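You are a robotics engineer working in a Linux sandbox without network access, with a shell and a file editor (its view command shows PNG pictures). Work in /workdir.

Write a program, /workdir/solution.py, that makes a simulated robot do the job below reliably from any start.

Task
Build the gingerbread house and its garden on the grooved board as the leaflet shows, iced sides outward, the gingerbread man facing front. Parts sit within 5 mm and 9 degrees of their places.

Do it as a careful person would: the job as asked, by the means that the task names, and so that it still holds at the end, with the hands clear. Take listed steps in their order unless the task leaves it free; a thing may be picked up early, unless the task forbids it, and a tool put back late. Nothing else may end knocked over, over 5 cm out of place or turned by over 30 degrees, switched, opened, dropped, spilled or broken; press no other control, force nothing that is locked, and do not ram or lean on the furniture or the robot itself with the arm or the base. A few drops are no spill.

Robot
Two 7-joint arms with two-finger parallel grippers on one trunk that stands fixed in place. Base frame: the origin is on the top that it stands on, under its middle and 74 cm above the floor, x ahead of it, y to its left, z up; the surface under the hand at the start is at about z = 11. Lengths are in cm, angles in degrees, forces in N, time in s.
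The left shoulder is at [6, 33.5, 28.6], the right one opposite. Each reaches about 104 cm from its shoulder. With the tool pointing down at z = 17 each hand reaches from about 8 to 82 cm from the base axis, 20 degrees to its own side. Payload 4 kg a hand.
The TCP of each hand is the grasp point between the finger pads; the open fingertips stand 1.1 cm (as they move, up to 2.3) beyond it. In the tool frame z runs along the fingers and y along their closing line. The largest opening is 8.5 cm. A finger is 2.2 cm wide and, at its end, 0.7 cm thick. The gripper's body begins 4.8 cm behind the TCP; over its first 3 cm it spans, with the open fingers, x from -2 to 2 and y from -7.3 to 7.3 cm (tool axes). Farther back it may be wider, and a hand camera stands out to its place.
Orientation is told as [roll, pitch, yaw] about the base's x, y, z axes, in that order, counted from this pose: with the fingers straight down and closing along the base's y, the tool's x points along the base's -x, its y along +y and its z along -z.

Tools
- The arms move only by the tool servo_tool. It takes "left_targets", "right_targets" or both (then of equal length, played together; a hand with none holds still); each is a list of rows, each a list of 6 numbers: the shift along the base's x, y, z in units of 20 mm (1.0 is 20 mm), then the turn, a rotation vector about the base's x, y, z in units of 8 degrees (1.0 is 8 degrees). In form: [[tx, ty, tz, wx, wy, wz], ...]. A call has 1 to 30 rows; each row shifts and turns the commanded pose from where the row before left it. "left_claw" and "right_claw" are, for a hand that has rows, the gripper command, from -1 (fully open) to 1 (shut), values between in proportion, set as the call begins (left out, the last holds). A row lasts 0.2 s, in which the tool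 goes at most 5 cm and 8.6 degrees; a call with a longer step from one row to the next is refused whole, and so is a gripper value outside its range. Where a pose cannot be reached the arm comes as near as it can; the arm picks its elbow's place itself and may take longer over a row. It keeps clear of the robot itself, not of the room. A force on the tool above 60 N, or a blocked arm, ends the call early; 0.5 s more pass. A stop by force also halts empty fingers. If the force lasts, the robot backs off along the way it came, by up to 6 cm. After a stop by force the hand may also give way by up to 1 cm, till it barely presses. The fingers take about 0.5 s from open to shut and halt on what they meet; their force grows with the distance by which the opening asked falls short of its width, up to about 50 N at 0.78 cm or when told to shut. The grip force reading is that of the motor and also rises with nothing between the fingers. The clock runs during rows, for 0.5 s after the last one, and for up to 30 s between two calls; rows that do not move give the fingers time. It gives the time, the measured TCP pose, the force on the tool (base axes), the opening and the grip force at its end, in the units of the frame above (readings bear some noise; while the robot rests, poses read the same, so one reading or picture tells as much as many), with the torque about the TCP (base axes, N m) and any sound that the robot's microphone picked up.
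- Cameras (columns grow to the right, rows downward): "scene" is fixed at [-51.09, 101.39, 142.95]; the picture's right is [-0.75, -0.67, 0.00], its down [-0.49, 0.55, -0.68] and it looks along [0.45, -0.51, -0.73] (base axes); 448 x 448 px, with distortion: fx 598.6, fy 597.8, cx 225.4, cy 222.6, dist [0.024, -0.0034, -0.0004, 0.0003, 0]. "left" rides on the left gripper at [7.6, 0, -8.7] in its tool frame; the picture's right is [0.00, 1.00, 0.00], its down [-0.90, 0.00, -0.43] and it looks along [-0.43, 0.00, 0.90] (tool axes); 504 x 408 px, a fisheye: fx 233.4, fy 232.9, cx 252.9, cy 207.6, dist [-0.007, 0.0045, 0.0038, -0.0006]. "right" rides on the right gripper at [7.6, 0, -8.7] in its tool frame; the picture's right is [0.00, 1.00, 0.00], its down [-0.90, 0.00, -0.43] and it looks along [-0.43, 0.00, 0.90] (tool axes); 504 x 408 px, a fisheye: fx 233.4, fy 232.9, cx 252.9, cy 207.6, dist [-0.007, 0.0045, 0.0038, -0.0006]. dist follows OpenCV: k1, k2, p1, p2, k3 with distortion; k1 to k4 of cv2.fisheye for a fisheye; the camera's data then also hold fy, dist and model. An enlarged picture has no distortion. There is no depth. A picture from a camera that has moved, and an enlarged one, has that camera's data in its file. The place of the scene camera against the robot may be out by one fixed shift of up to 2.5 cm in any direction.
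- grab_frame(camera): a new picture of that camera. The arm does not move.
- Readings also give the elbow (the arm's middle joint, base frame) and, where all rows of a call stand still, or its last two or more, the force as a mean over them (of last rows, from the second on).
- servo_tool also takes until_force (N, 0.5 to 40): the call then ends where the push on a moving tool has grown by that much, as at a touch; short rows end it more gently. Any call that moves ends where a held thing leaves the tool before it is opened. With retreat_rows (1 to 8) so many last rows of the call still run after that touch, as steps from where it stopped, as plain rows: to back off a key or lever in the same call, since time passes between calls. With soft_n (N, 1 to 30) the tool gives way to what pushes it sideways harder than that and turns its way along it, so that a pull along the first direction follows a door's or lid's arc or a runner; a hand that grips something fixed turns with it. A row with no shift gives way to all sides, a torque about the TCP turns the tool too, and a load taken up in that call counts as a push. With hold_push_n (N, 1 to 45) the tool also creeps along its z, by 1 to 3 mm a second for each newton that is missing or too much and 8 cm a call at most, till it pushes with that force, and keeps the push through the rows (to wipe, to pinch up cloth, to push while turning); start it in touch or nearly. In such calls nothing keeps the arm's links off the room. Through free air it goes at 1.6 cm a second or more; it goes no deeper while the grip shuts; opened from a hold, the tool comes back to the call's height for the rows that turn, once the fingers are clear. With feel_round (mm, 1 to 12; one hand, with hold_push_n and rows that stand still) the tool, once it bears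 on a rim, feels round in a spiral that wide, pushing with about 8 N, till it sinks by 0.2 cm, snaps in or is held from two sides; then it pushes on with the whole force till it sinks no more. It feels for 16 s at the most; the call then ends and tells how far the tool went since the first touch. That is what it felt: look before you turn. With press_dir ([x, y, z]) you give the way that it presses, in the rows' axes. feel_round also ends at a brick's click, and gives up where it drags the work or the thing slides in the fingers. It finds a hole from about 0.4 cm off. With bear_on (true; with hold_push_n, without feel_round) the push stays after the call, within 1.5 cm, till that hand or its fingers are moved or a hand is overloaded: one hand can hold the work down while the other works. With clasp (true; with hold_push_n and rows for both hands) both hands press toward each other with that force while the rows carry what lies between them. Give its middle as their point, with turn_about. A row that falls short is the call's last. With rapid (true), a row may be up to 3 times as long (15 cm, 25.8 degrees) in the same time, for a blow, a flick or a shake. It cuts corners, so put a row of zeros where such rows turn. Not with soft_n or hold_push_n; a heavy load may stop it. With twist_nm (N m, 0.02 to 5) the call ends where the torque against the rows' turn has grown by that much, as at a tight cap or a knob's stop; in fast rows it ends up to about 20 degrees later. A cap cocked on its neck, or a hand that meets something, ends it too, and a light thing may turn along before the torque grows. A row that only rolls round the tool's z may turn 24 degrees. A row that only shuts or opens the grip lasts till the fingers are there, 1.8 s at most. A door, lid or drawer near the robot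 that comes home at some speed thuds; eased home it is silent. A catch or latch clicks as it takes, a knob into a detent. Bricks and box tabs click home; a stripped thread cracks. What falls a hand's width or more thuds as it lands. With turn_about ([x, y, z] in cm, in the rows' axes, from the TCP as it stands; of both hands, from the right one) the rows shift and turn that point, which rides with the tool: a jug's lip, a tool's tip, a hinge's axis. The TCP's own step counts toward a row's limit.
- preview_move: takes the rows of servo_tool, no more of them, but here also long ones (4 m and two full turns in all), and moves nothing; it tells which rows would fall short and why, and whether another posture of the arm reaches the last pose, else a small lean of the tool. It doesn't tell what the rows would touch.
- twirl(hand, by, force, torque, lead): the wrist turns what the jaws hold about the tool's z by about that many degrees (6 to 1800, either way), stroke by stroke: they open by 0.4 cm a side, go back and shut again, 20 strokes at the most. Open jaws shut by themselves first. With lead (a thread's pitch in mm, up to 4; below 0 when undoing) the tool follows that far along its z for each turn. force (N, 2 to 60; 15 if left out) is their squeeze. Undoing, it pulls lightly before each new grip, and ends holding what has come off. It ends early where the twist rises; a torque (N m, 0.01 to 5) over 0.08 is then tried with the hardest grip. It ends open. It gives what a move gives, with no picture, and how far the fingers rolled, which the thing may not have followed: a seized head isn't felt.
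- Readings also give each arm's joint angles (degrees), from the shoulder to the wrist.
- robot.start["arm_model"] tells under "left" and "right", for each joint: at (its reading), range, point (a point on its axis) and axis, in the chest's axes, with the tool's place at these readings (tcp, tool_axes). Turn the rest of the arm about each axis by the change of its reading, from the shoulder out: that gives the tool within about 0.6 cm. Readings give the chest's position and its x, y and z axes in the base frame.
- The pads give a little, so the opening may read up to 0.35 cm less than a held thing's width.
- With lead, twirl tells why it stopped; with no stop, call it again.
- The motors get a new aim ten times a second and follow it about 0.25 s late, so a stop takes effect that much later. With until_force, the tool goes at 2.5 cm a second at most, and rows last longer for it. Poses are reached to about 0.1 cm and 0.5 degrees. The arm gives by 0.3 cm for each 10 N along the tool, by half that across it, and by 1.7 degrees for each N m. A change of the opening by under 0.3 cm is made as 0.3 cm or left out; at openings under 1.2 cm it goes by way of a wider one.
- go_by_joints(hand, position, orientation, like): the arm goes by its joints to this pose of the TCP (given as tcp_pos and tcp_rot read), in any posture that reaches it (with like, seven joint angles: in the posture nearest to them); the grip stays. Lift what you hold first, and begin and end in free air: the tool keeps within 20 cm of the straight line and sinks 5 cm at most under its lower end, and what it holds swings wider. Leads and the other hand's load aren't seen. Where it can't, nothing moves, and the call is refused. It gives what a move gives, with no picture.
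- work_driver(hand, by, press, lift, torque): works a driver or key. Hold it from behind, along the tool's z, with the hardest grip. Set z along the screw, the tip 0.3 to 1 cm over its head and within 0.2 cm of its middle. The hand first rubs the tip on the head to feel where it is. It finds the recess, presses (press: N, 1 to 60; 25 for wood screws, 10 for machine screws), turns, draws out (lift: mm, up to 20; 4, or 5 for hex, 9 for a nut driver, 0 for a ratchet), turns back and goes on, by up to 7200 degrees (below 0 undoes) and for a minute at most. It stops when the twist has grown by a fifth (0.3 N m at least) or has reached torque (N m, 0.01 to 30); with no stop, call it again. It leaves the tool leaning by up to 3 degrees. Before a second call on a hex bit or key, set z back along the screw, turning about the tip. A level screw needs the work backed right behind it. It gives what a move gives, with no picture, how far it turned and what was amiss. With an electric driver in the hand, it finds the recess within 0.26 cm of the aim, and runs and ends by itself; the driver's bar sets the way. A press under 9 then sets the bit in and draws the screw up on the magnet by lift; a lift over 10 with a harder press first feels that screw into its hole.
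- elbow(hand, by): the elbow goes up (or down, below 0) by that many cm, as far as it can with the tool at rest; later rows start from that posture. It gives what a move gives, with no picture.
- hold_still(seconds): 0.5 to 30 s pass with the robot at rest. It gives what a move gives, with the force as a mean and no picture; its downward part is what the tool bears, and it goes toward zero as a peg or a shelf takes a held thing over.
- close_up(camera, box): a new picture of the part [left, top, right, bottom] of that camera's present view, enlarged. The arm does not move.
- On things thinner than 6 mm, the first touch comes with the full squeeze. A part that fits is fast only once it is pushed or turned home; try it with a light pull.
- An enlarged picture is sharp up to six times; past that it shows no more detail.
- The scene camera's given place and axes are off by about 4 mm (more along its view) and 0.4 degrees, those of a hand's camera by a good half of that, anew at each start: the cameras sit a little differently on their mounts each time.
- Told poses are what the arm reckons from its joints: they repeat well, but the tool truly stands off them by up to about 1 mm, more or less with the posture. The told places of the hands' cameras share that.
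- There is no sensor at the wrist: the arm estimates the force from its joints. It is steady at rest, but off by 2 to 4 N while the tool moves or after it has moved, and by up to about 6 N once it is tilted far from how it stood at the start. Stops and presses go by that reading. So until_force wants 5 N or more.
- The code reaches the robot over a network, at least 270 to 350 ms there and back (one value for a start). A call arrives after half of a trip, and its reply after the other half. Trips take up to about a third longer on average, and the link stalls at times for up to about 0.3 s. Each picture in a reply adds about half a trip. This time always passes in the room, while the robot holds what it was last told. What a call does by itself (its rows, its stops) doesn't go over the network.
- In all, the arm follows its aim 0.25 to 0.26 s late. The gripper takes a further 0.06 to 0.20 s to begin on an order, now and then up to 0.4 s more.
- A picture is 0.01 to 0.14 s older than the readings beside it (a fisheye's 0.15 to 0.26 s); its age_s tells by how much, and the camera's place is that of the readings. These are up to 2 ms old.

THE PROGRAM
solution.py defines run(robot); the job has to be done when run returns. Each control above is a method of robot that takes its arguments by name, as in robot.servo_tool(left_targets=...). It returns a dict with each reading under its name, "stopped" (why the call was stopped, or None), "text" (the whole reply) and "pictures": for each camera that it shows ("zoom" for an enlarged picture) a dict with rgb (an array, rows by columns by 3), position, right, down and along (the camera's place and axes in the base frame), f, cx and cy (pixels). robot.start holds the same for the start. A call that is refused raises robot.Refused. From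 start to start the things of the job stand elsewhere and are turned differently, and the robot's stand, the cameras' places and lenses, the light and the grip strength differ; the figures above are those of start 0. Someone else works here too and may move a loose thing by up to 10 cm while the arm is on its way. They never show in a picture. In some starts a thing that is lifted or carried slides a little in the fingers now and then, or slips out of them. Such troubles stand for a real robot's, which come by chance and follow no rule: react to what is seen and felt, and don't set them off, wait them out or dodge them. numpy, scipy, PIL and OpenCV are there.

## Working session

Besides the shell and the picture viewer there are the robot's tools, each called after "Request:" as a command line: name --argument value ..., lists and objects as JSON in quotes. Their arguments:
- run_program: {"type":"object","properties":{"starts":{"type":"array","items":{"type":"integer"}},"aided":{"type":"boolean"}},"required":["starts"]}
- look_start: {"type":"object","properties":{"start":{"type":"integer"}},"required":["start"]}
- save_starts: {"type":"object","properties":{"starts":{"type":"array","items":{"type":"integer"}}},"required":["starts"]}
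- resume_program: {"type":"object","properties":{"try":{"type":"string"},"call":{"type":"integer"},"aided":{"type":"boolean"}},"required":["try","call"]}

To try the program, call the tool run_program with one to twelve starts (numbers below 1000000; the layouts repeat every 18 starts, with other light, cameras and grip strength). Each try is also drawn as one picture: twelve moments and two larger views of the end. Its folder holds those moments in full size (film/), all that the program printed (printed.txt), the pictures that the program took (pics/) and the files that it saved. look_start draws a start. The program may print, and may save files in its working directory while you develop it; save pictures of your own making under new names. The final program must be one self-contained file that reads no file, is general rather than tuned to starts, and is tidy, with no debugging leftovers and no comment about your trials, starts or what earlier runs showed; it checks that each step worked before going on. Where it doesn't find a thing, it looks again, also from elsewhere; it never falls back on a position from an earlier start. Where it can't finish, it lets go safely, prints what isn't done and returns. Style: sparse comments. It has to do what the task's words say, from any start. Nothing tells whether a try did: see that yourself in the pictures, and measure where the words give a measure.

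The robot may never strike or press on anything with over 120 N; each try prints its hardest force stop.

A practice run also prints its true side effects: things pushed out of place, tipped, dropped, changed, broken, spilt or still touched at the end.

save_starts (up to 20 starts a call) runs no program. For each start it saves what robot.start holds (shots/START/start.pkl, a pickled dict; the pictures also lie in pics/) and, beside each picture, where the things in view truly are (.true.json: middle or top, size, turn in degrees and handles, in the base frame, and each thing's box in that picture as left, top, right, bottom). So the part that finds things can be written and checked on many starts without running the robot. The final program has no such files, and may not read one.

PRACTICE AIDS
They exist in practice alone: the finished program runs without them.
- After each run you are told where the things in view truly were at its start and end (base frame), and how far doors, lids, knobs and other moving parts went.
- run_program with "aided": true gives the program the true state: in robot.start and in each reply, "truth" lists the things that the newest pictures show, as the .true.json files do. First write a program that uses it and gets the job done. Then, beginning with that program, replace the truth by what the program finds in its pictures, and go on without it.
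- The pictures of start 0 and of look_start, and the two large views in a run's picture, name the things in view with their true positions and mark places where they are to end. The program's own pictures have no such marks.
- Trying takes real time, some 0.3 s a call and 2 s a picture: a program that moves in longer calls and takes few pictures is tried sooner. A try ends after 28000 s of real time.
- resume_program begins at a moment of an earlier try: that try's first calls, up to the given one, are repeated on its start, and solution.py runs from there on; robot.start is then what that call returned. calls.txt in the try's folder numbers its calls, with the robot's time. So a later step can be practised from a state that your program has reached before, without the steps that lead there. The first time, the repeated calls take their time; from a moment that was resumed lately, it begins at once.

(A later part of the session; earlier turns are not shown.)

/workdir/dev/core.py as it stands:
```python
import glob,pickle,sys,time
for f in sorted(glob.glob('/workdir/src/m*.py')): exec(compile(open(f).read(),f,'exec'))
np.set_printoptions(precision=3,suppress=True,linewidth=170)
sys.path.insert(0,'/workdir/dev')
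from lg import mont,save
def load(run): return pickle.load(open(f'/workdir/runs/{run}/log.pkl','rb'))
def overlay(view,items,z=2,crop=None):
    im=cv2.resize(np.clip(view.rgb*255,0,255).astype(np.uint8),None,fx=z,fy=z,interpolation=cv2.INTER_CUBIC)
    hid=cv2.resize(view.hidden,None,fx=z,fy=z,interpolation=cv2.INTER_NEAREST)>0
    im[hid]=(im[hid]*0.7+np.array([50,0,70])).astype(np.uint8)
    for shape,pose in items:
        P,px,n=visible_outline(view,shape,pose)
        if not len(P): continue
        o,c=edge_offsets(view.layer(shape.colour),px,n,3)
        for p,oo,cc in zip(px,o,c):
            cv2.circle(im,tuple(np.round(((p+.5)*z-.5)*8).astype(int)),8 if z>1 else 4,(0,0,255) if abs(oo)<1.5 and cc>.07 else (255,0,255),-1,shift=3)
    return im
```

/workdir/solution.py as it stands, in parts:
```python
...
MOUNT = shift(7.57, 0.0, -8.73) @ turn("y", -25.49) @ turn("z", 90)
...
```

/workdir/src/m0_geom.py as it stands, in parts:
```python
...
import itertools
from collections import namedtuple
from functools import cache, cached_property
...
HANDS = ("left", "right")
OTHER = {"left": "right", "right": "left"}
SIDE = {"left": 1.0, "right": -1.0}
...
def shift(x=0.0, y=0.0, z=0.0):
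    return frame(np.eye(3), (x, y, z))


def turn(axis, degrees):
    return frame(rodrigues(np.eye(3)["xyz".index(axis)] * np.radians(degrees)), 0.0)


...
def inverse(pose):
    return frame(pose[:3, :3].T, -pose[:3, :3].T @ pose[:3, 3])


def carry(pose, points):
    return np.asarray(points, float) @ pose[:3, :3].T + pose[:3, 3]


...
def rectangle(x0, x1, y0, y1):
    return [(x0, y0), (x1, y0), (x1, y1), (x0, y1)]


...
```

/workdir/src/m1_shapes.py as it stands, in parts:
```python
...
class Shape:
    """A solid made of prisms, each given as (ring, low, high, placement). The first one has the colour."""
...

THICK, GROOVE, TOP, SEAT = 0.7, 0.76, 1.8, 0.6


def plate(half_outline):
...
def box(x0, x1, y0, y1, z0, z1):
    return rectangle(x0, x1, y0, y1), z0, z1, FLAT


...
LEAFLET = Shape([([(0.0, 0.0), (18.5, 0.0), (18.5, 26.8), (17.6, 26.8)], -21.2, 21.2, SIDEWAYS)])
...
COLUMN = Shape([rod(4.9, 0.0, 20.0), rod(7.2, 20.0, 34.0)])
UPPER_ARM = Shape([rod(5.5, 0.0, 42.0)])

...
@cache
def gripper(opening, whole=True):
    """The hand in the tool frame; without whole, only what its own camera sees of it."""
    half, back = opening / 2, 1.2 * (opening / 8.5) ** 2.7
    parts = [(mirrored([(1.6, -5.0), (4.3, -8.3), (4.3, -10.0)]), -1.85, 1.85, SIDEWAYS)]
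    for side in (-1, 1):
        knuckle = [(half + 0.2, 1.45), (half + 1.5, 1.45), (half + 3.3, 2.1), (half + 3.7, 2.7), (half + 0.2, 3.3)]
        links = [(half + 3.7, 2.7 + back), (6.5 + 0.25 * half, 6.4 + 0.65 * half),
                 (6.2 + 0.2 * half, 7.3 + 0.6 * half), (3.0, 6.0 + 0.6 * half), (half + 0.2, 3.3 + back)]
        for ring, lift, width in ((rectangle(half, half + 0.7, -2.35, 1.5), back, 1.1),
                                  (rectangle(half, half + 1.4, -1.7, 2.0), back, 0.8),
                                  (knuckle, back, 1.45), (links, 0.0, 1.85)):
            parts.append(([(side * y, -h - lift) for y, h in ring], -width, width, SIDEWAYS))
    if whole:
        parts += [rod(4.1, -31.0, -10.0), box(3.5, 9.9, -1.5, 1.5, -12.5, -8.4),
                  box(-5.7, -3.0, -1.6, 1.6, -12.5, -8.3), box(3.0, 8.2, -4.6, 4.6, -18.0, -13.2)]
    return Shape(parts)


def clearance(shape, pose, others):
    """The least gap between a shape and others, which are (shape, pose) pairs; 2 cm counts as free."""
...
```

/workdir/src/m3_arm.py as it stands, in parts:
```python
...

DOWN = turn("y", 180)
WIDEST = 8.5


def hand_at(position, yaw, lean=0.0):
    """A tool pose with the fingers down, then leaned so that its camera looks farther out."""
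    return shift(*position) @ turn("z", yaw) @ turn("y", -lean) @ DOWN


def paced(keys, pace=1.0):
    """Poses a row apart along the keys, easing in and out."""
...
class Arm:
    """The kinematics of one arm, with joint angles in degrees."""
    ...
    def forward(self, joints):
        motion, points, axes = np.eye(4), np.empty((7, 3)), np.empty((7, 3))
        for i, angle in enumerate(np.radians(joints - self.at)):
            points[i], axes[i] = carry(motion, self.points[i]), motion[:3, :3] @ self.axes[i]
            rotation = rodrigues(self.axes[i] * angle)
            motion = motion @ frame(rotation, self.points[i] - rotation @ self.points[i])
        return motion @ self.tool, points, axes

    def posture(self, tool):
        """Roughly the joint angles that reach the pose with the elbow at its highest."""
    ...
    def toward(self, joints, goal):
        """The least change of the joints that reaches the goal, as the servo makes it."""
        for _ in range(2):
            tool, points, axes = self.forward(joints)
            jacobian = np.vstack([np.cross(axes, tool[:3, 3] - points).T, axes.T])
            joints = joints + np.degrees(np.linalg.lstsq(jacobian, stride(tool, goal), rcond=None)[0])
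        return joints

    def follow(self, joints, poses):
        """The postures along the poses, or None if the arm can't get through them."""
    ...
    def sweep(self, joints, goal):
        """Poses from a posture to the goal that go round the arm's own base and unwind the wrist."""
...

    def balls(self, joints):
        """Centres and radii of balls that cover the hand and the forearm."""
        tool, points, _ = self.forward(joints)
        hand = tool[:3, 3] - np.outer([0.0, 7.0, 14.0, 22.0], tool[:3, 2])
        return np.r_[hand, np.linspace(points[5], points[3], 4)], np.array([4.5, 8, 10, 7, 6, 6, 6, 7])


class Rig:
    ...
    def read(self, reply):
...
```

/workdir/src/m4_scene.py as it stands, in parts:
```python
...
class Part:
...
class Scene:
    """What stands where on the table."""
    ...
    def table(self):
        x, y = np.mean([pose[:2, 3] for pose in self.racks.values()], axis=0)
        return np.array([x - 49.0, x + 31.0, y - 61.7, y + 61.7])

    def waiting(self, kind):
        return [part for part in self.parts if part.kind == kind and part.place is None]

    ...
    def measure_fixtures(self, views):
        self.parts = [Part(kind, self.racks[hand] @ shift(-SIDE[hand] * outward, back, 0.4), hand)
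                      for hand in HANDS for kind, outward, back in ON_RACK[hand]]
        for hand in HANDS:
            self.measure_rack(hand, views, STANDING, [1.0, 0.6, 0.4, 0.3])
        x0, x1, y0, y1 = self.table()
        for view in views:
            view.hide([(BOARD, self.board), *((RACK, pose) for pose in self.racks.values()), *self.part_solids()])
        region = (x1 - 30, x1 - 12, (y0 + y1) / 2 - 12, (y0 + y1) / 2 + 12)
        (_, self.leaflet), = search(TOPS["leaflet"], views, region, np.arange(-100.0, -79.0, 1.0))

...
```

View /workdir/dev/a.png

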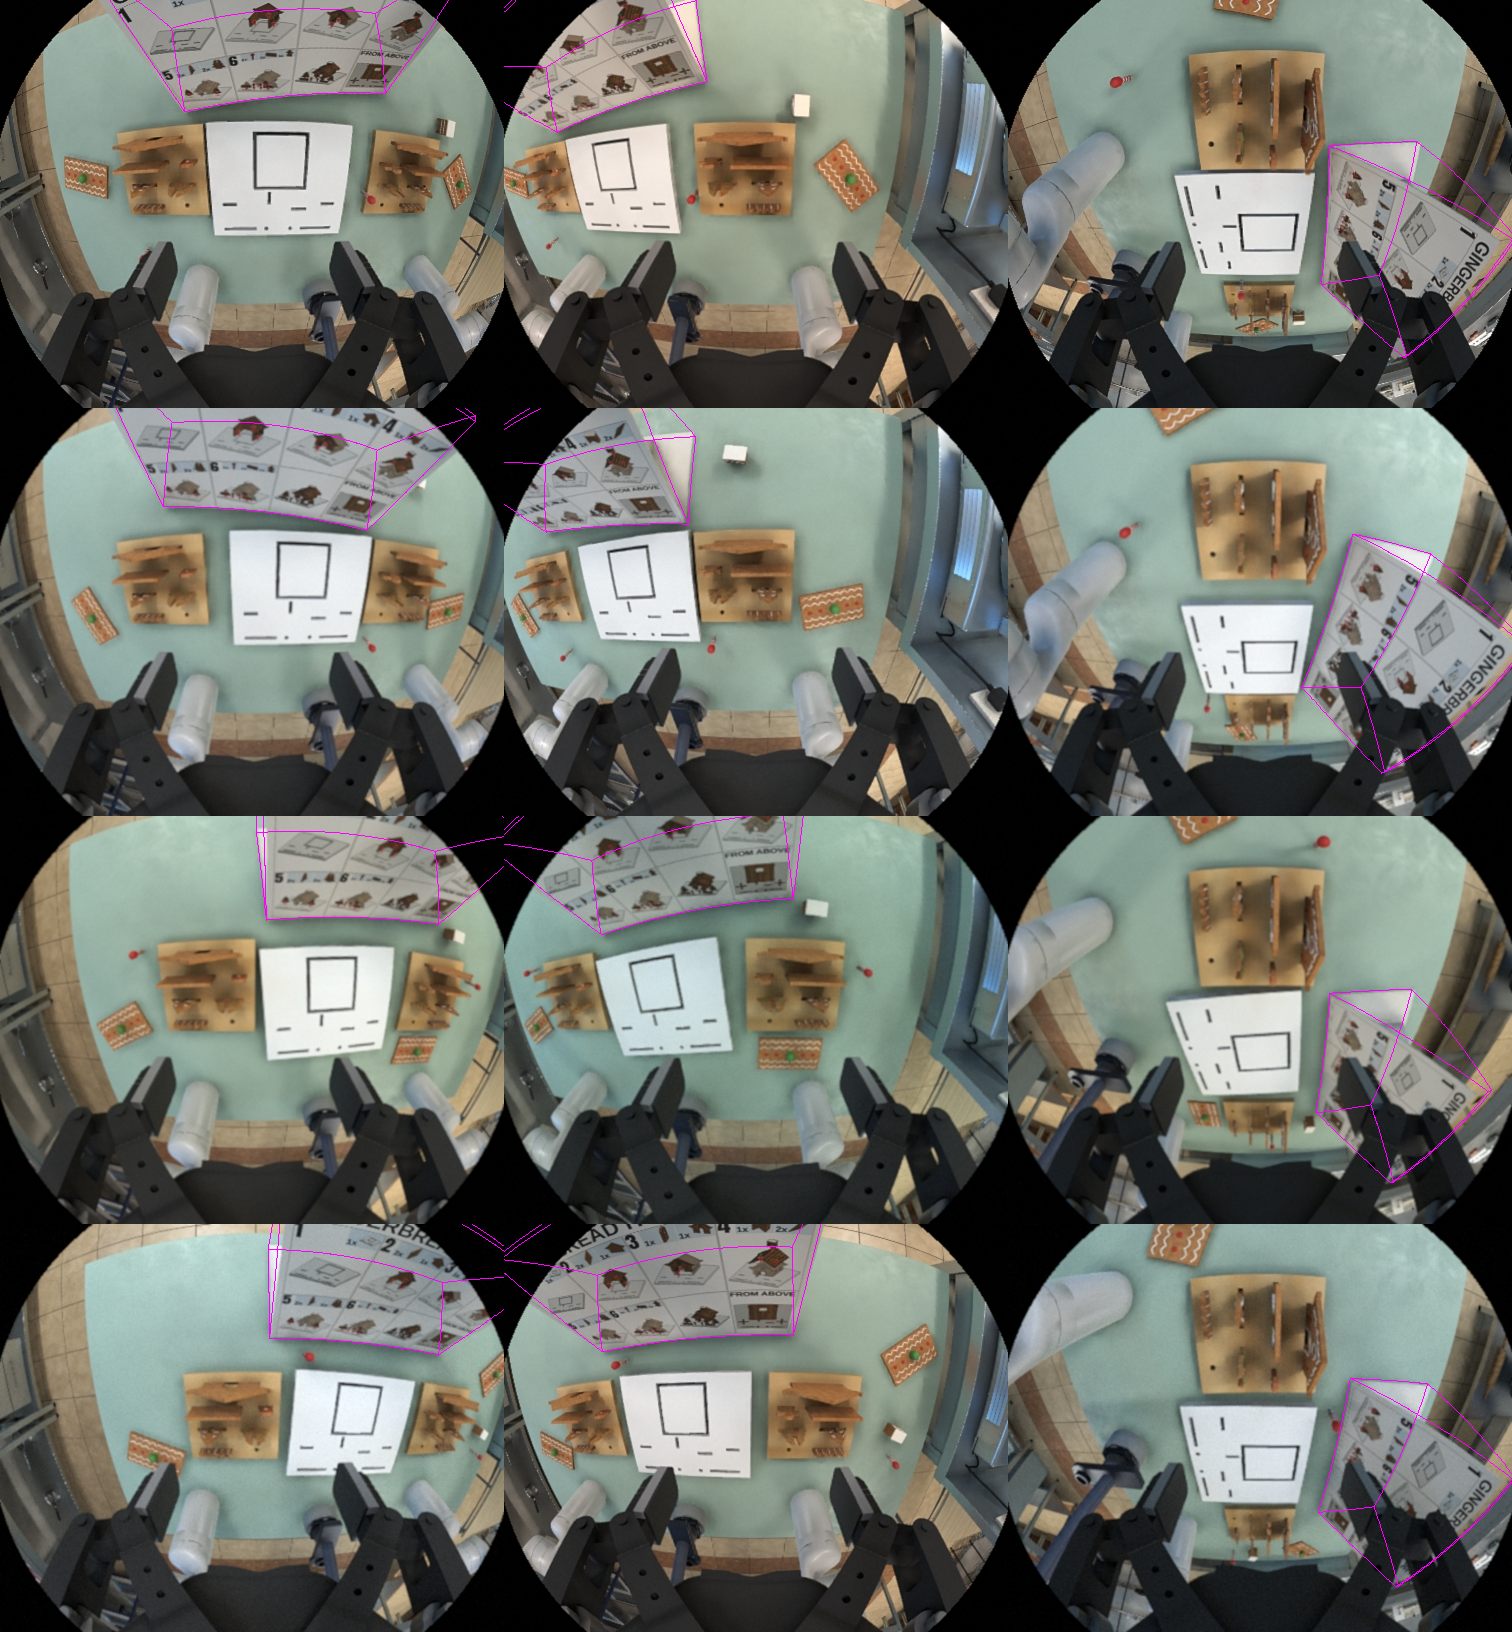

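```bash
cd /workdir; sed -i 's/np.arange(-100.0, -79.0, 1.0)/np.arange(-105.0, -74.0, 1.0)/' src/m4_scene.py
python3 - <<'E'
s=open('src/m1_shapes.py').read()
s=s.replace('''@cache
def gripper(opening, whole=True):
    """The hand in the tool frame; without whole, only what its own camera sees of it."""
    half, back = opening / 2, 1.2 * (opening / 8.5) ** 2.7
''','''def drawn_back(opening):
    """How far the fingertips are drawn back from where they are when shut."""
    return 1.2 * (opening / WIDEST) ** 2.7


@cache
def gripper(opening, whole=True):
    """The hand in the tool frame; without whole, only what its own camera sees of it."""
    half, back = opening / 2, drawn_back(opening)
''')
s=s.replace("rectangle(half, half + 0.7, -2.35, 1.5)","rectangle(half, half + 0.7, -TIP, 1.5)")
s=s.replace('''THICK, GROOVE, TOP, SEAT = 0.7, 0.76, 1.8, 0.6
''','''THICK, GROOVE, TOP, SEAT = 0.7, 0.76, 1.8, 0.6
WIDEST, TIP = 8.5, 2.35
''')
s=s.replace('''UPPER_ARM =''','''SURROUNDINGS = Shape([box(-40.0, 40.0, -72.0, -62.0, 0.0, 70.0)])
UPPER_ARM =''')
open('src/m1_shapes.py','w').write(s)
s=open('src/m3_arm.py').read()
s=s.replace('''DOWN = turn("y", 180)
WIDEST = 8.5
''','''DOWN = turn("y", 180)
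''')
s=s.replace('''    def balls(self, joints):
        """Centres and radii of balls that cover the hand and the forearm."""
        tool, points, _ = self.forward(joints)
        hand = tool[:3, 3] - np.outer([0.0, 7.0, 14.0, 22.0], tool[:3, 2])
        return np.r_[hand, np.linspace(points[5], points[3], 4)], np.array([4.5, 8, 10, 7, 6, 6, 6, 7])
''','''    def balls(self, joints):
        """Centres of the balls that cover the hand, the forearm and the upper arm."""
        tool, points, _ = self.forward(joints)
        hand = carry(tool, [(0, 0, -1), (0, 0, -8), (4, 0, -14), (0, 0, -23)])
        return np.r_[hand, np.linspace(points[5], points[3], 4), np.linspace(points[3], points[1], 5)[1:]]
''')
s=s.replace('''DOWN = turn("y", 180)
''','''DOWN = turn("y", 180)
BALL_RADII = np.array([5.0, 7.5, 7.5, 6.0] + [6.0] * 8)
''')
open('src/m3_arm.py','w').write(s)
E
cat > src/m5_plan.py <<'E'


# ---------------------------------------------------------------- planning

Grasp = namedtuple("Grasp", "pose width ask wide cost")
Place = namedtuple("Place", "poses hovers lowering")
Route = namedtuple("Route", "poses trail")
Plan = namedtuple("Plan", "hand part grasp place target slanted aside")

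FACE_GRIPS = {
    "wall": [(0.0, 6.4), (-3.0, 6.4), (3.0, 6.4)],
    "plain gable": [(0.0, 10.7)],
    "doorway gable": [(0.0, 10.7)],
    "door": [(0.0, 4.0), (0.0, 4.5)],
    "lower tree": [(0.0, 6.6), (0.0, 7.1)],
    "upper tree": [(0.0, 8.15)],
    "fence": [(0.0, 3.1), (0.0, 3.5), (-1.44, 3.4), (1.44, 3.4), (-2.6, 3.4), (2.6, 3.4)],
}


@cache
def grasps(kind):
    """Ways to hold a part: the tool's pose in the part's frame, and the openings for it."""
    found = []

    def add(x, z, beyond, yaws, leans, width, cost=0.0):
        ask, wide = (0.62, 2.0) if width == THICK else (width - 0.2, min(width + 1.4, WIDEST))
        for yaw, lean in itertools.product(yaws, {sign * lean for lean in leans for sign in (-1, 1)}):
            pose = hand_at((x, 0.0, z), yaw, lean) @ shift(z=beyond + drawn_back(width) - TIP)
            found.append(Grasp(pose, width, ask, wide, cost + (lean / 22) ** 2))

    for rank, (x, z) in enumerate(FACE_GRIPS.get(kind, [])):
        add(x, z, 1.35, (0, 180), (0, 15, 30, 45, 60), THICK, 0.3 * min(rank, 1) + 0.3 * abs(x))
    if kind == "fence":
        add(0.0, 2.9, 0.7, (90, 270), (0, 15, 30, 45), 7.2, 6.0)
    elif kind == "man":
        add(0.0, 6.1, 0.6, (90, 270), (0, 15, 30), 2.0)
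    elif kind == "post":
        add(0.0, 5.1, 0.85, range(0, 360, 30), (0, 15, 30, 45), 1.68)
    elif kind == "chimney":
        add(0.0, 3.9, 1.1, (0, 180), (0, 15, 30, 45), 2.8)
        add(0.0, 3.9, 1.1, (90, 270), (0, 15, 30, 45), 4.0, 0.5)
    elif kind == "roof":
        for yaw, (lean, beyond) in itertools.product(range(0, 360, 15), ((0, 0.58), (12, 0.45), (20, 0.33), (27, 0.24))):
            add(0.0, 1.55, beyond, [yaw], [lean], 2.12, abs(np.cos(np.radians(yaw))))
    return found


def groove(u, v, yaws, rise=0.0, depth=TOP - SEAT, offset=0.0):
    """A place that a part is lowered into from a hover; with an offset it first comes down beside it."""
    hovers = [(0.0, offset, depth + 0.6)] * bool(offset) + [(0.0, 0.0, depth + 0.45)]
    return Place([shift(u, v, SEAT + rise) @ turn("z", yaw) for yaw in yaws], hovers, [(0.0, 0.0, -0.1)])


def slope(side):
    pose = shift(side * 3.49, 4.5, SEAT + 9.59) @ turn("y", side * 39.85)
    up, out = -side * pose[:3, 0], pose[:3, 2]
    return Place([pose, pose @ turn("z", 180)], [0.5 * up + 1.2 * out], [0.45 * up + 0.05 * out, 0.05 * up])


PLACES = {
    "wall": [groove(side * 5.15, 4.5, [side * 90]) for side in (-1, 1)],
    "plain gable": [groove(0.0, 10.14, [180], offset=0.3)],
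    "door": [groove(-2.2, -3.39, [-90, 90])],
    "doorway gable": [groove(0.0, -1.14, [0], offset=-0.25)],
    "roof": [slope(-1), slope(1)],
    "chimney": [groove(0.0, 7.5, [0, 180], rise=12.0, depth=0.6)],
    "lower tree": [groove(side * 10.6, -4.8, [0, 180]) for side in (-1, 1)],
    "upper tree": [groove(side * 10.6, -4.8, [-90, 90], rise=1.3, depth=6.5) for side in (-1, 1)],
    "man": [groove(4.2, -6.0, [0])],
    "fence": [groove(side * 8.5, -10.8, [0]) for side in (-1, 1)],
    "post": [groove(side * 2.7, -10.8, range(0, 360, 30)) for side in (-1, 1)],
}


def way_in(tool, slanted):
    """The pose to look from, the last pose before the fingers reach the part, and the grasp."""
    near = tool @ shift(z=-3.5)
    return [near @ shift(z=-8.5) if slanted else shift(z=8.5) @ near, near, tool]


def way_out(tool):
    back = tool @ shift(z=-3.0)
    return [tool, back, shift(z=7.0) @ back]


def let_go(grasp):
    return round(min(grasp.width + 0.9, WIDEST), 1)


class Planner:
    """Chooses hand, grasp and place for a part, and finds clear routes for the hands."""

    def __init__(self, arms, scene):
        self.arms, self.scene = arms, scene

    def station(self):
        """Where a held part is shown to the other hand's camera."""
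        return carry(self.scene.board, (0.0, -6.5, 22.5))

    def shown(self, part, grasp):
        tool = hand_at((0.0, 0.0, 0.0), 180)
        return shift(*(self.station() - carry(tool @ inverse(grasp.pose), part.shape.middle))) @ tool

    def idle(self, hand, aside=False):
        """Where the free hand watches from, or keeps out of the way."""
        station = self.station()
        if aside:
            return hand_at((36.0, self.scene.table()[2:].mean() + SIDE[hand] * 45.0, 38.0), -90 * SIDE[hand])
        bearing = SIDE[hand] * np.arccos(np.clip((28.0 - station[0]) / 29.0, 0.0, 0.5))
        tool = hand_at((0.0, 0.0, 0.0), np.degrees(bearing) + 180, 35)
        return shift(*(station + [29 * np.cos(bearing), 29 * np.sin(bearing), 13.5] - (tool @ MOUNT)[:3, 3])) @ tool

    def hover(self, plan, offset, held=None):
        """The tool's pose that holds the part at an offset from its place."""
        held = inverse(plan.grasp.pose) if held is None else held
        return shift(*self.scene.board[:3, :3] @ offset) @ plan.target @ inverse(held)

    def tall_solids(self):
        x0, x1, y0, y1 = self.scene.table()
        edge = (SURROUNDINGS, shift((x0 + x1) / 2, (y0 + y1) / 2))
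        return self.scene.robot + [(LEAFLET, self.scene.leaflet), edge]

    def room(self, keys, opening, solids):
        """The hand's least clearance on a way near the things on the table."""
        hand, least = gripper(opening), 2.0
        for tool in keys[:1] + paced(keys, 0.3):
            least = min(least, carry(tool, hand.corners)[:, 2].min(), clearance(hand, tool, solids))
            if least < 0.1:
                break
        return least

    def apart(self, hand, trail, others):
        """Whether the arms keep clear of each other as they run through their postures together."""
        for step in range(max(len(trail), len(others))):
            own = self.arms[hand].balls(trail[min(step, len(trail) - 1)])
            other = self.arms[OTHER[hand]].balls(others[min(step, len(others) - 1)])
            if (np.linalg.norm(own[:, None] - other, axis=2) - BALL_RADII - BALL_RADII[:, None]).min() < 1.5:
                return False
        return True

    def route(self, hand, joints, goals, opening, load=None):
        """A way over the top of things to the first goal, and straight on through the others.

        load is the (shape, pose in the tool frame) of a held part. Gives None if there is no such way.
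        """
        arm, tall = self.arms[hand], self.tall_solids()
        start = arm.forward(joints)[0]
        bodies = [(gripper(opening), np.eye(4))] + [load] * bool(load)
        corners = np.concatenate([carry(pose, shape.corners) for shape, pose in bodies])
        tops = [carry(part.pose, part.shape.corners)[:, 2].max() for part in self.scene.parts if part.place]
        for ceiling in (max([13.5, *tops]) + 1.5, 22.0, 29.0):
            first, last = (shift(z=max(0.0, ceiling - carry(tool, corners)[:, 2].min())) @ tool
                           for tool in (start, goals[0]))
            rise = arm.follow(joints, paced([start, first]))
            if rise is None:
                return None
            poses = paced([start, first, *arm.sweep(rise[-1], last), *goals])
            trail = arm.follow(joints, poses)
            if trail and self.over_table(arm, trail) and all(
                    clearance(shape, tool @ pose, tall) > 0.6 for tool in poses for shape, pose in bodies):
                return Route(poses, trail)
        return None

    def over_table(self, arm, trail):
        y0, y1 = self.scene.table()[2:]
        links = np.array([arm.balls(joints)[4:-1, 1] for joints in trail[::2]])
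        return y0 + 5.0 < links.min() and links.max() < y1 - 5.0

    def strain(self, hand, tool):
        """A cost for the posture that reaches a pose; infinite if none does."""
        arm = self.arms[hand]
        joints = arm.posture(tool)
        slack = arm.slack(joints)
        if slack < 3.0 or abs(joints[0]) > 135.0:
            return np.inf
        return max(0.0, 20.0 - slack) / 6 + max(0.0, 70.0 - joints[3]) / 15 + (abs(joints[6]) + abs(joints[4])) / 150

    def options(self, kind):
        taken = [part.place for part in self.scene.parts]
        for part, hand, grasp in itertools.product(self.scene.waiting(kind), HANDS, grasps(kind)):
            cost = grasp.cost + self.strain(hand, part.pose @ grasp.pose)
            for place in PLACES[kind] if cost < np.inf else []:
                for rank, pose in enumerate(place.poses * all(place is not other for other in taken)):
                    target = self.scene.board @ pose
                    crossing = max(0.0, SIDE[hand] * pose[0, 3]) / 4
                    total = cost + crossing + self.strain(hand, target @ grasp.pose) + (kind != "post") * 0.5 * rank
                    if total < np.inf:
                        yield total, Plan(hand, part, grasp, place, target, True, False)

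    def plan(self, kind, joints):
        """The easiest plan with room to spare, else with less; None if there is none."""
        options = sorted(self.options(kind), key=lambda option: option[0])
        solids = self.scene.solids() + self.tall_solids()[-1:]
        picks, puts, failures = {}, {}, Counter()
        for margin, surcharge in ((0.6, 2.5), (0.35, 5.0), (0.12, np.inf)):
            for cost, plan in options:
                if cost > options[0][0] + surcharge:
                    break
                hand, part, grasp = plan[:3]
                others = [solid for solid in solids if solid[1] is not part.pose]
                pick, put = (id(part), id(grasp)), (id(grasp), id(plan.target))
                if pick not in picks:
                    tool = part.pose @ grasp.pose
                    picks[pick] = [min(self.room(way_in(tool, slanted)[::-1], grasp.wide, others), upward)
                                   for upward in [self.room([tool, shift(z=9.0) @ tool], grasp.width, others)]
                                   for slanted in (True, False)]
                if max(picks[pick]) < margin or failures[hand, pick] > 2:
                    continue
                if put not in puts:
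                    keys = [self.hover(plan, offset) for offset in plan.place.hovers + plan.place.lowering][::-1]
                    puts[put] = min(self.room(keys + [shift(z=9.0) @ keys[-1]], grasp.width, others),
                                    self.room(way_out(keys[0]), let_go(grasp), others))
                if puts[put] >= margin:
                    rehearsed = self.rehearse(plan._replace(slanted=picks[pick][0] >= margin), joints[hand])
                    if rehearsed:
                        return rehearsed
                    failures[hand, pick] += 1
                    puts[put] = 0.0
        return None

    def rehearse(self, plan, joints):
        """Runs through the arm's postures for a plan; gives it with the need to stand aside, or None."""
        hand, part, grasp = plan[:3]
        load = (part.shape, inverse(grasp.pose))
        keys = [self.hover(plan, offset) for offset in plan.place.hovers + plan.place.lowering]
        trails = []
        for goals, opening, held in ((way_in(part.pose @ grasp.pose, plan.slanted), grasp.wide, None),
                                     ([self.shown(part, grasp)], grasp.width, load),
                                     (keys + way_out(keys[-1])[1:2], grasp.width, load)):
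            route = self.route(hand, joints, goals, opening, held)
            if route is None:
                return None
            joints = route.trail[-1]
            trails.append(route.trail)
        other = self.arms[OTHER[hand]]
        watching, aside = ([other.posture(self.idle(OTHER[hand], away))] for away in (False, True))
        needs = [not self.apart(hand, trail, watching) for trail in (trails[0][-6:] + trails[1], trails[2])]
        if all(self.apart(hand, trail, aside) for need, trail in zip(needs, (trails[0] + trails[1], trails[2])) if need):
            return plan._replace(aside=needs)
        return None
E
sed -i 's/^from collections import namedtuple/from collections import Counter, namedtuple/' src/m0_geom.py
python3 dev/u4.py >/dev/null
cat > dev/u6.py <<'E'
from core import *
S=pickle.load(open('dev/scenes.pkl','rb'))
def make(st):
    start=pickle.load(open(f'shots/{st}/start.pkl','rb')); arms={h:Arm(h,start) for h in HANDS}
    sc=Scene(arms); d=S[st]; sc.board,sc.leaflet,sc.racks=d['board'],d['leaflet'],d['racks']; sc.parts=[Part(*p) for p in d['parts']]
    return arms,sc,Planner(arms,sc)
if __name__=='__main__':
  for st in (eval(sys.argv[1]) if len(sys.argv)>1 else range(18)):
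    arms,sc,pl=make(st); q={h:arms[h].toward(arms[h].posture(pl.idle(h)),pl.idle(h)) for h in HANDS}; out=[]; T=time.time()
    for kind,places in PLACES.items():
        for _ in places:
            t=time.time(); p=pl.plan(kind,q); mark=''
            if p is None:
                q={h:arms[h].toward(arms[h].posture(pl.idle(h)),pl.idle(h)) for h in HANDS}; p=pl.plan(kind,q); mark='J'
            if p is None: out.append(f'{kind}:FAIL'); continue
            h=p.hand; g=p.grasp; load=(p.part.shape,inverse(g.pose)); keys=[pl.hover(p,o) for o in p.place.hovers+p.place.lowering]; n=0
            for goals,o,l in ((way_in(p.part.pose@g.pose,p.slanted),g.wide,None),([pl.shown(p.part,g)],g.width,load),(keys+way_out(keys[-1])[1:],g.width,load)):
                r=pl.route(h,q[h],goals,o,l)
                if r is None: mark+='!'; break
                q[h]=r.trail[-1]; n+=len(r.poses)
            o=OTHER[h]; r=pl.route(o,q[o],[pl.idle(o)],8.5)
            if r is None: mark+='?'
            else: q[o]=r.trail[-1]
            p.part.pose,p.part.place,p.part.rack=p.target,p.place,None
            lean=np.degrees(np.arccos(-g.pose[2,2]))
            out.append(f"{kind[:2]}{h[0].upper()}{mark}"+(f"{lean:.0f}" if lean>1 else '')+('e' if g.width==7.2 else '')+''.join(c for c,a in zip('ab',p.aside) if a)+('' if p.slanted else 'v')+(f"[{time.time()-t:.0f}s]" if time.time()-t>2.5 else '')+(f"(j3={q[h][2]:.0f})" if abs(q[h][2])>50 else ''))
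    print(st,' '.join(out),f'{time.time()-T:.0f}s',flush=True)
E
timeout 550 python3 dev/u6.py "[0,7,1]"
```

```text
0 waL15 waR15 plR doL30 doL roR roL12 chR loLa loRa upR upL maR feRab feR15(j3=-55) poRa poR15ab 12s
7 waR30 waRab plL15ab door:FAIL doL15b roRb(j3=-50) roL20b(j3=-55) chimney:FAIL loRab loL15ab upper tree:FAIL upper tree:FAIL maLab fence:FAIL fence:FAIL poR15a poLa 14s
1 waL15 waR plLa door:FAIL doL15b roL12 roL12ab chL15a loR loL15 upR upL maR feR15 feR45a poL?15b[3s] poL?15ab[3s] 18s
```

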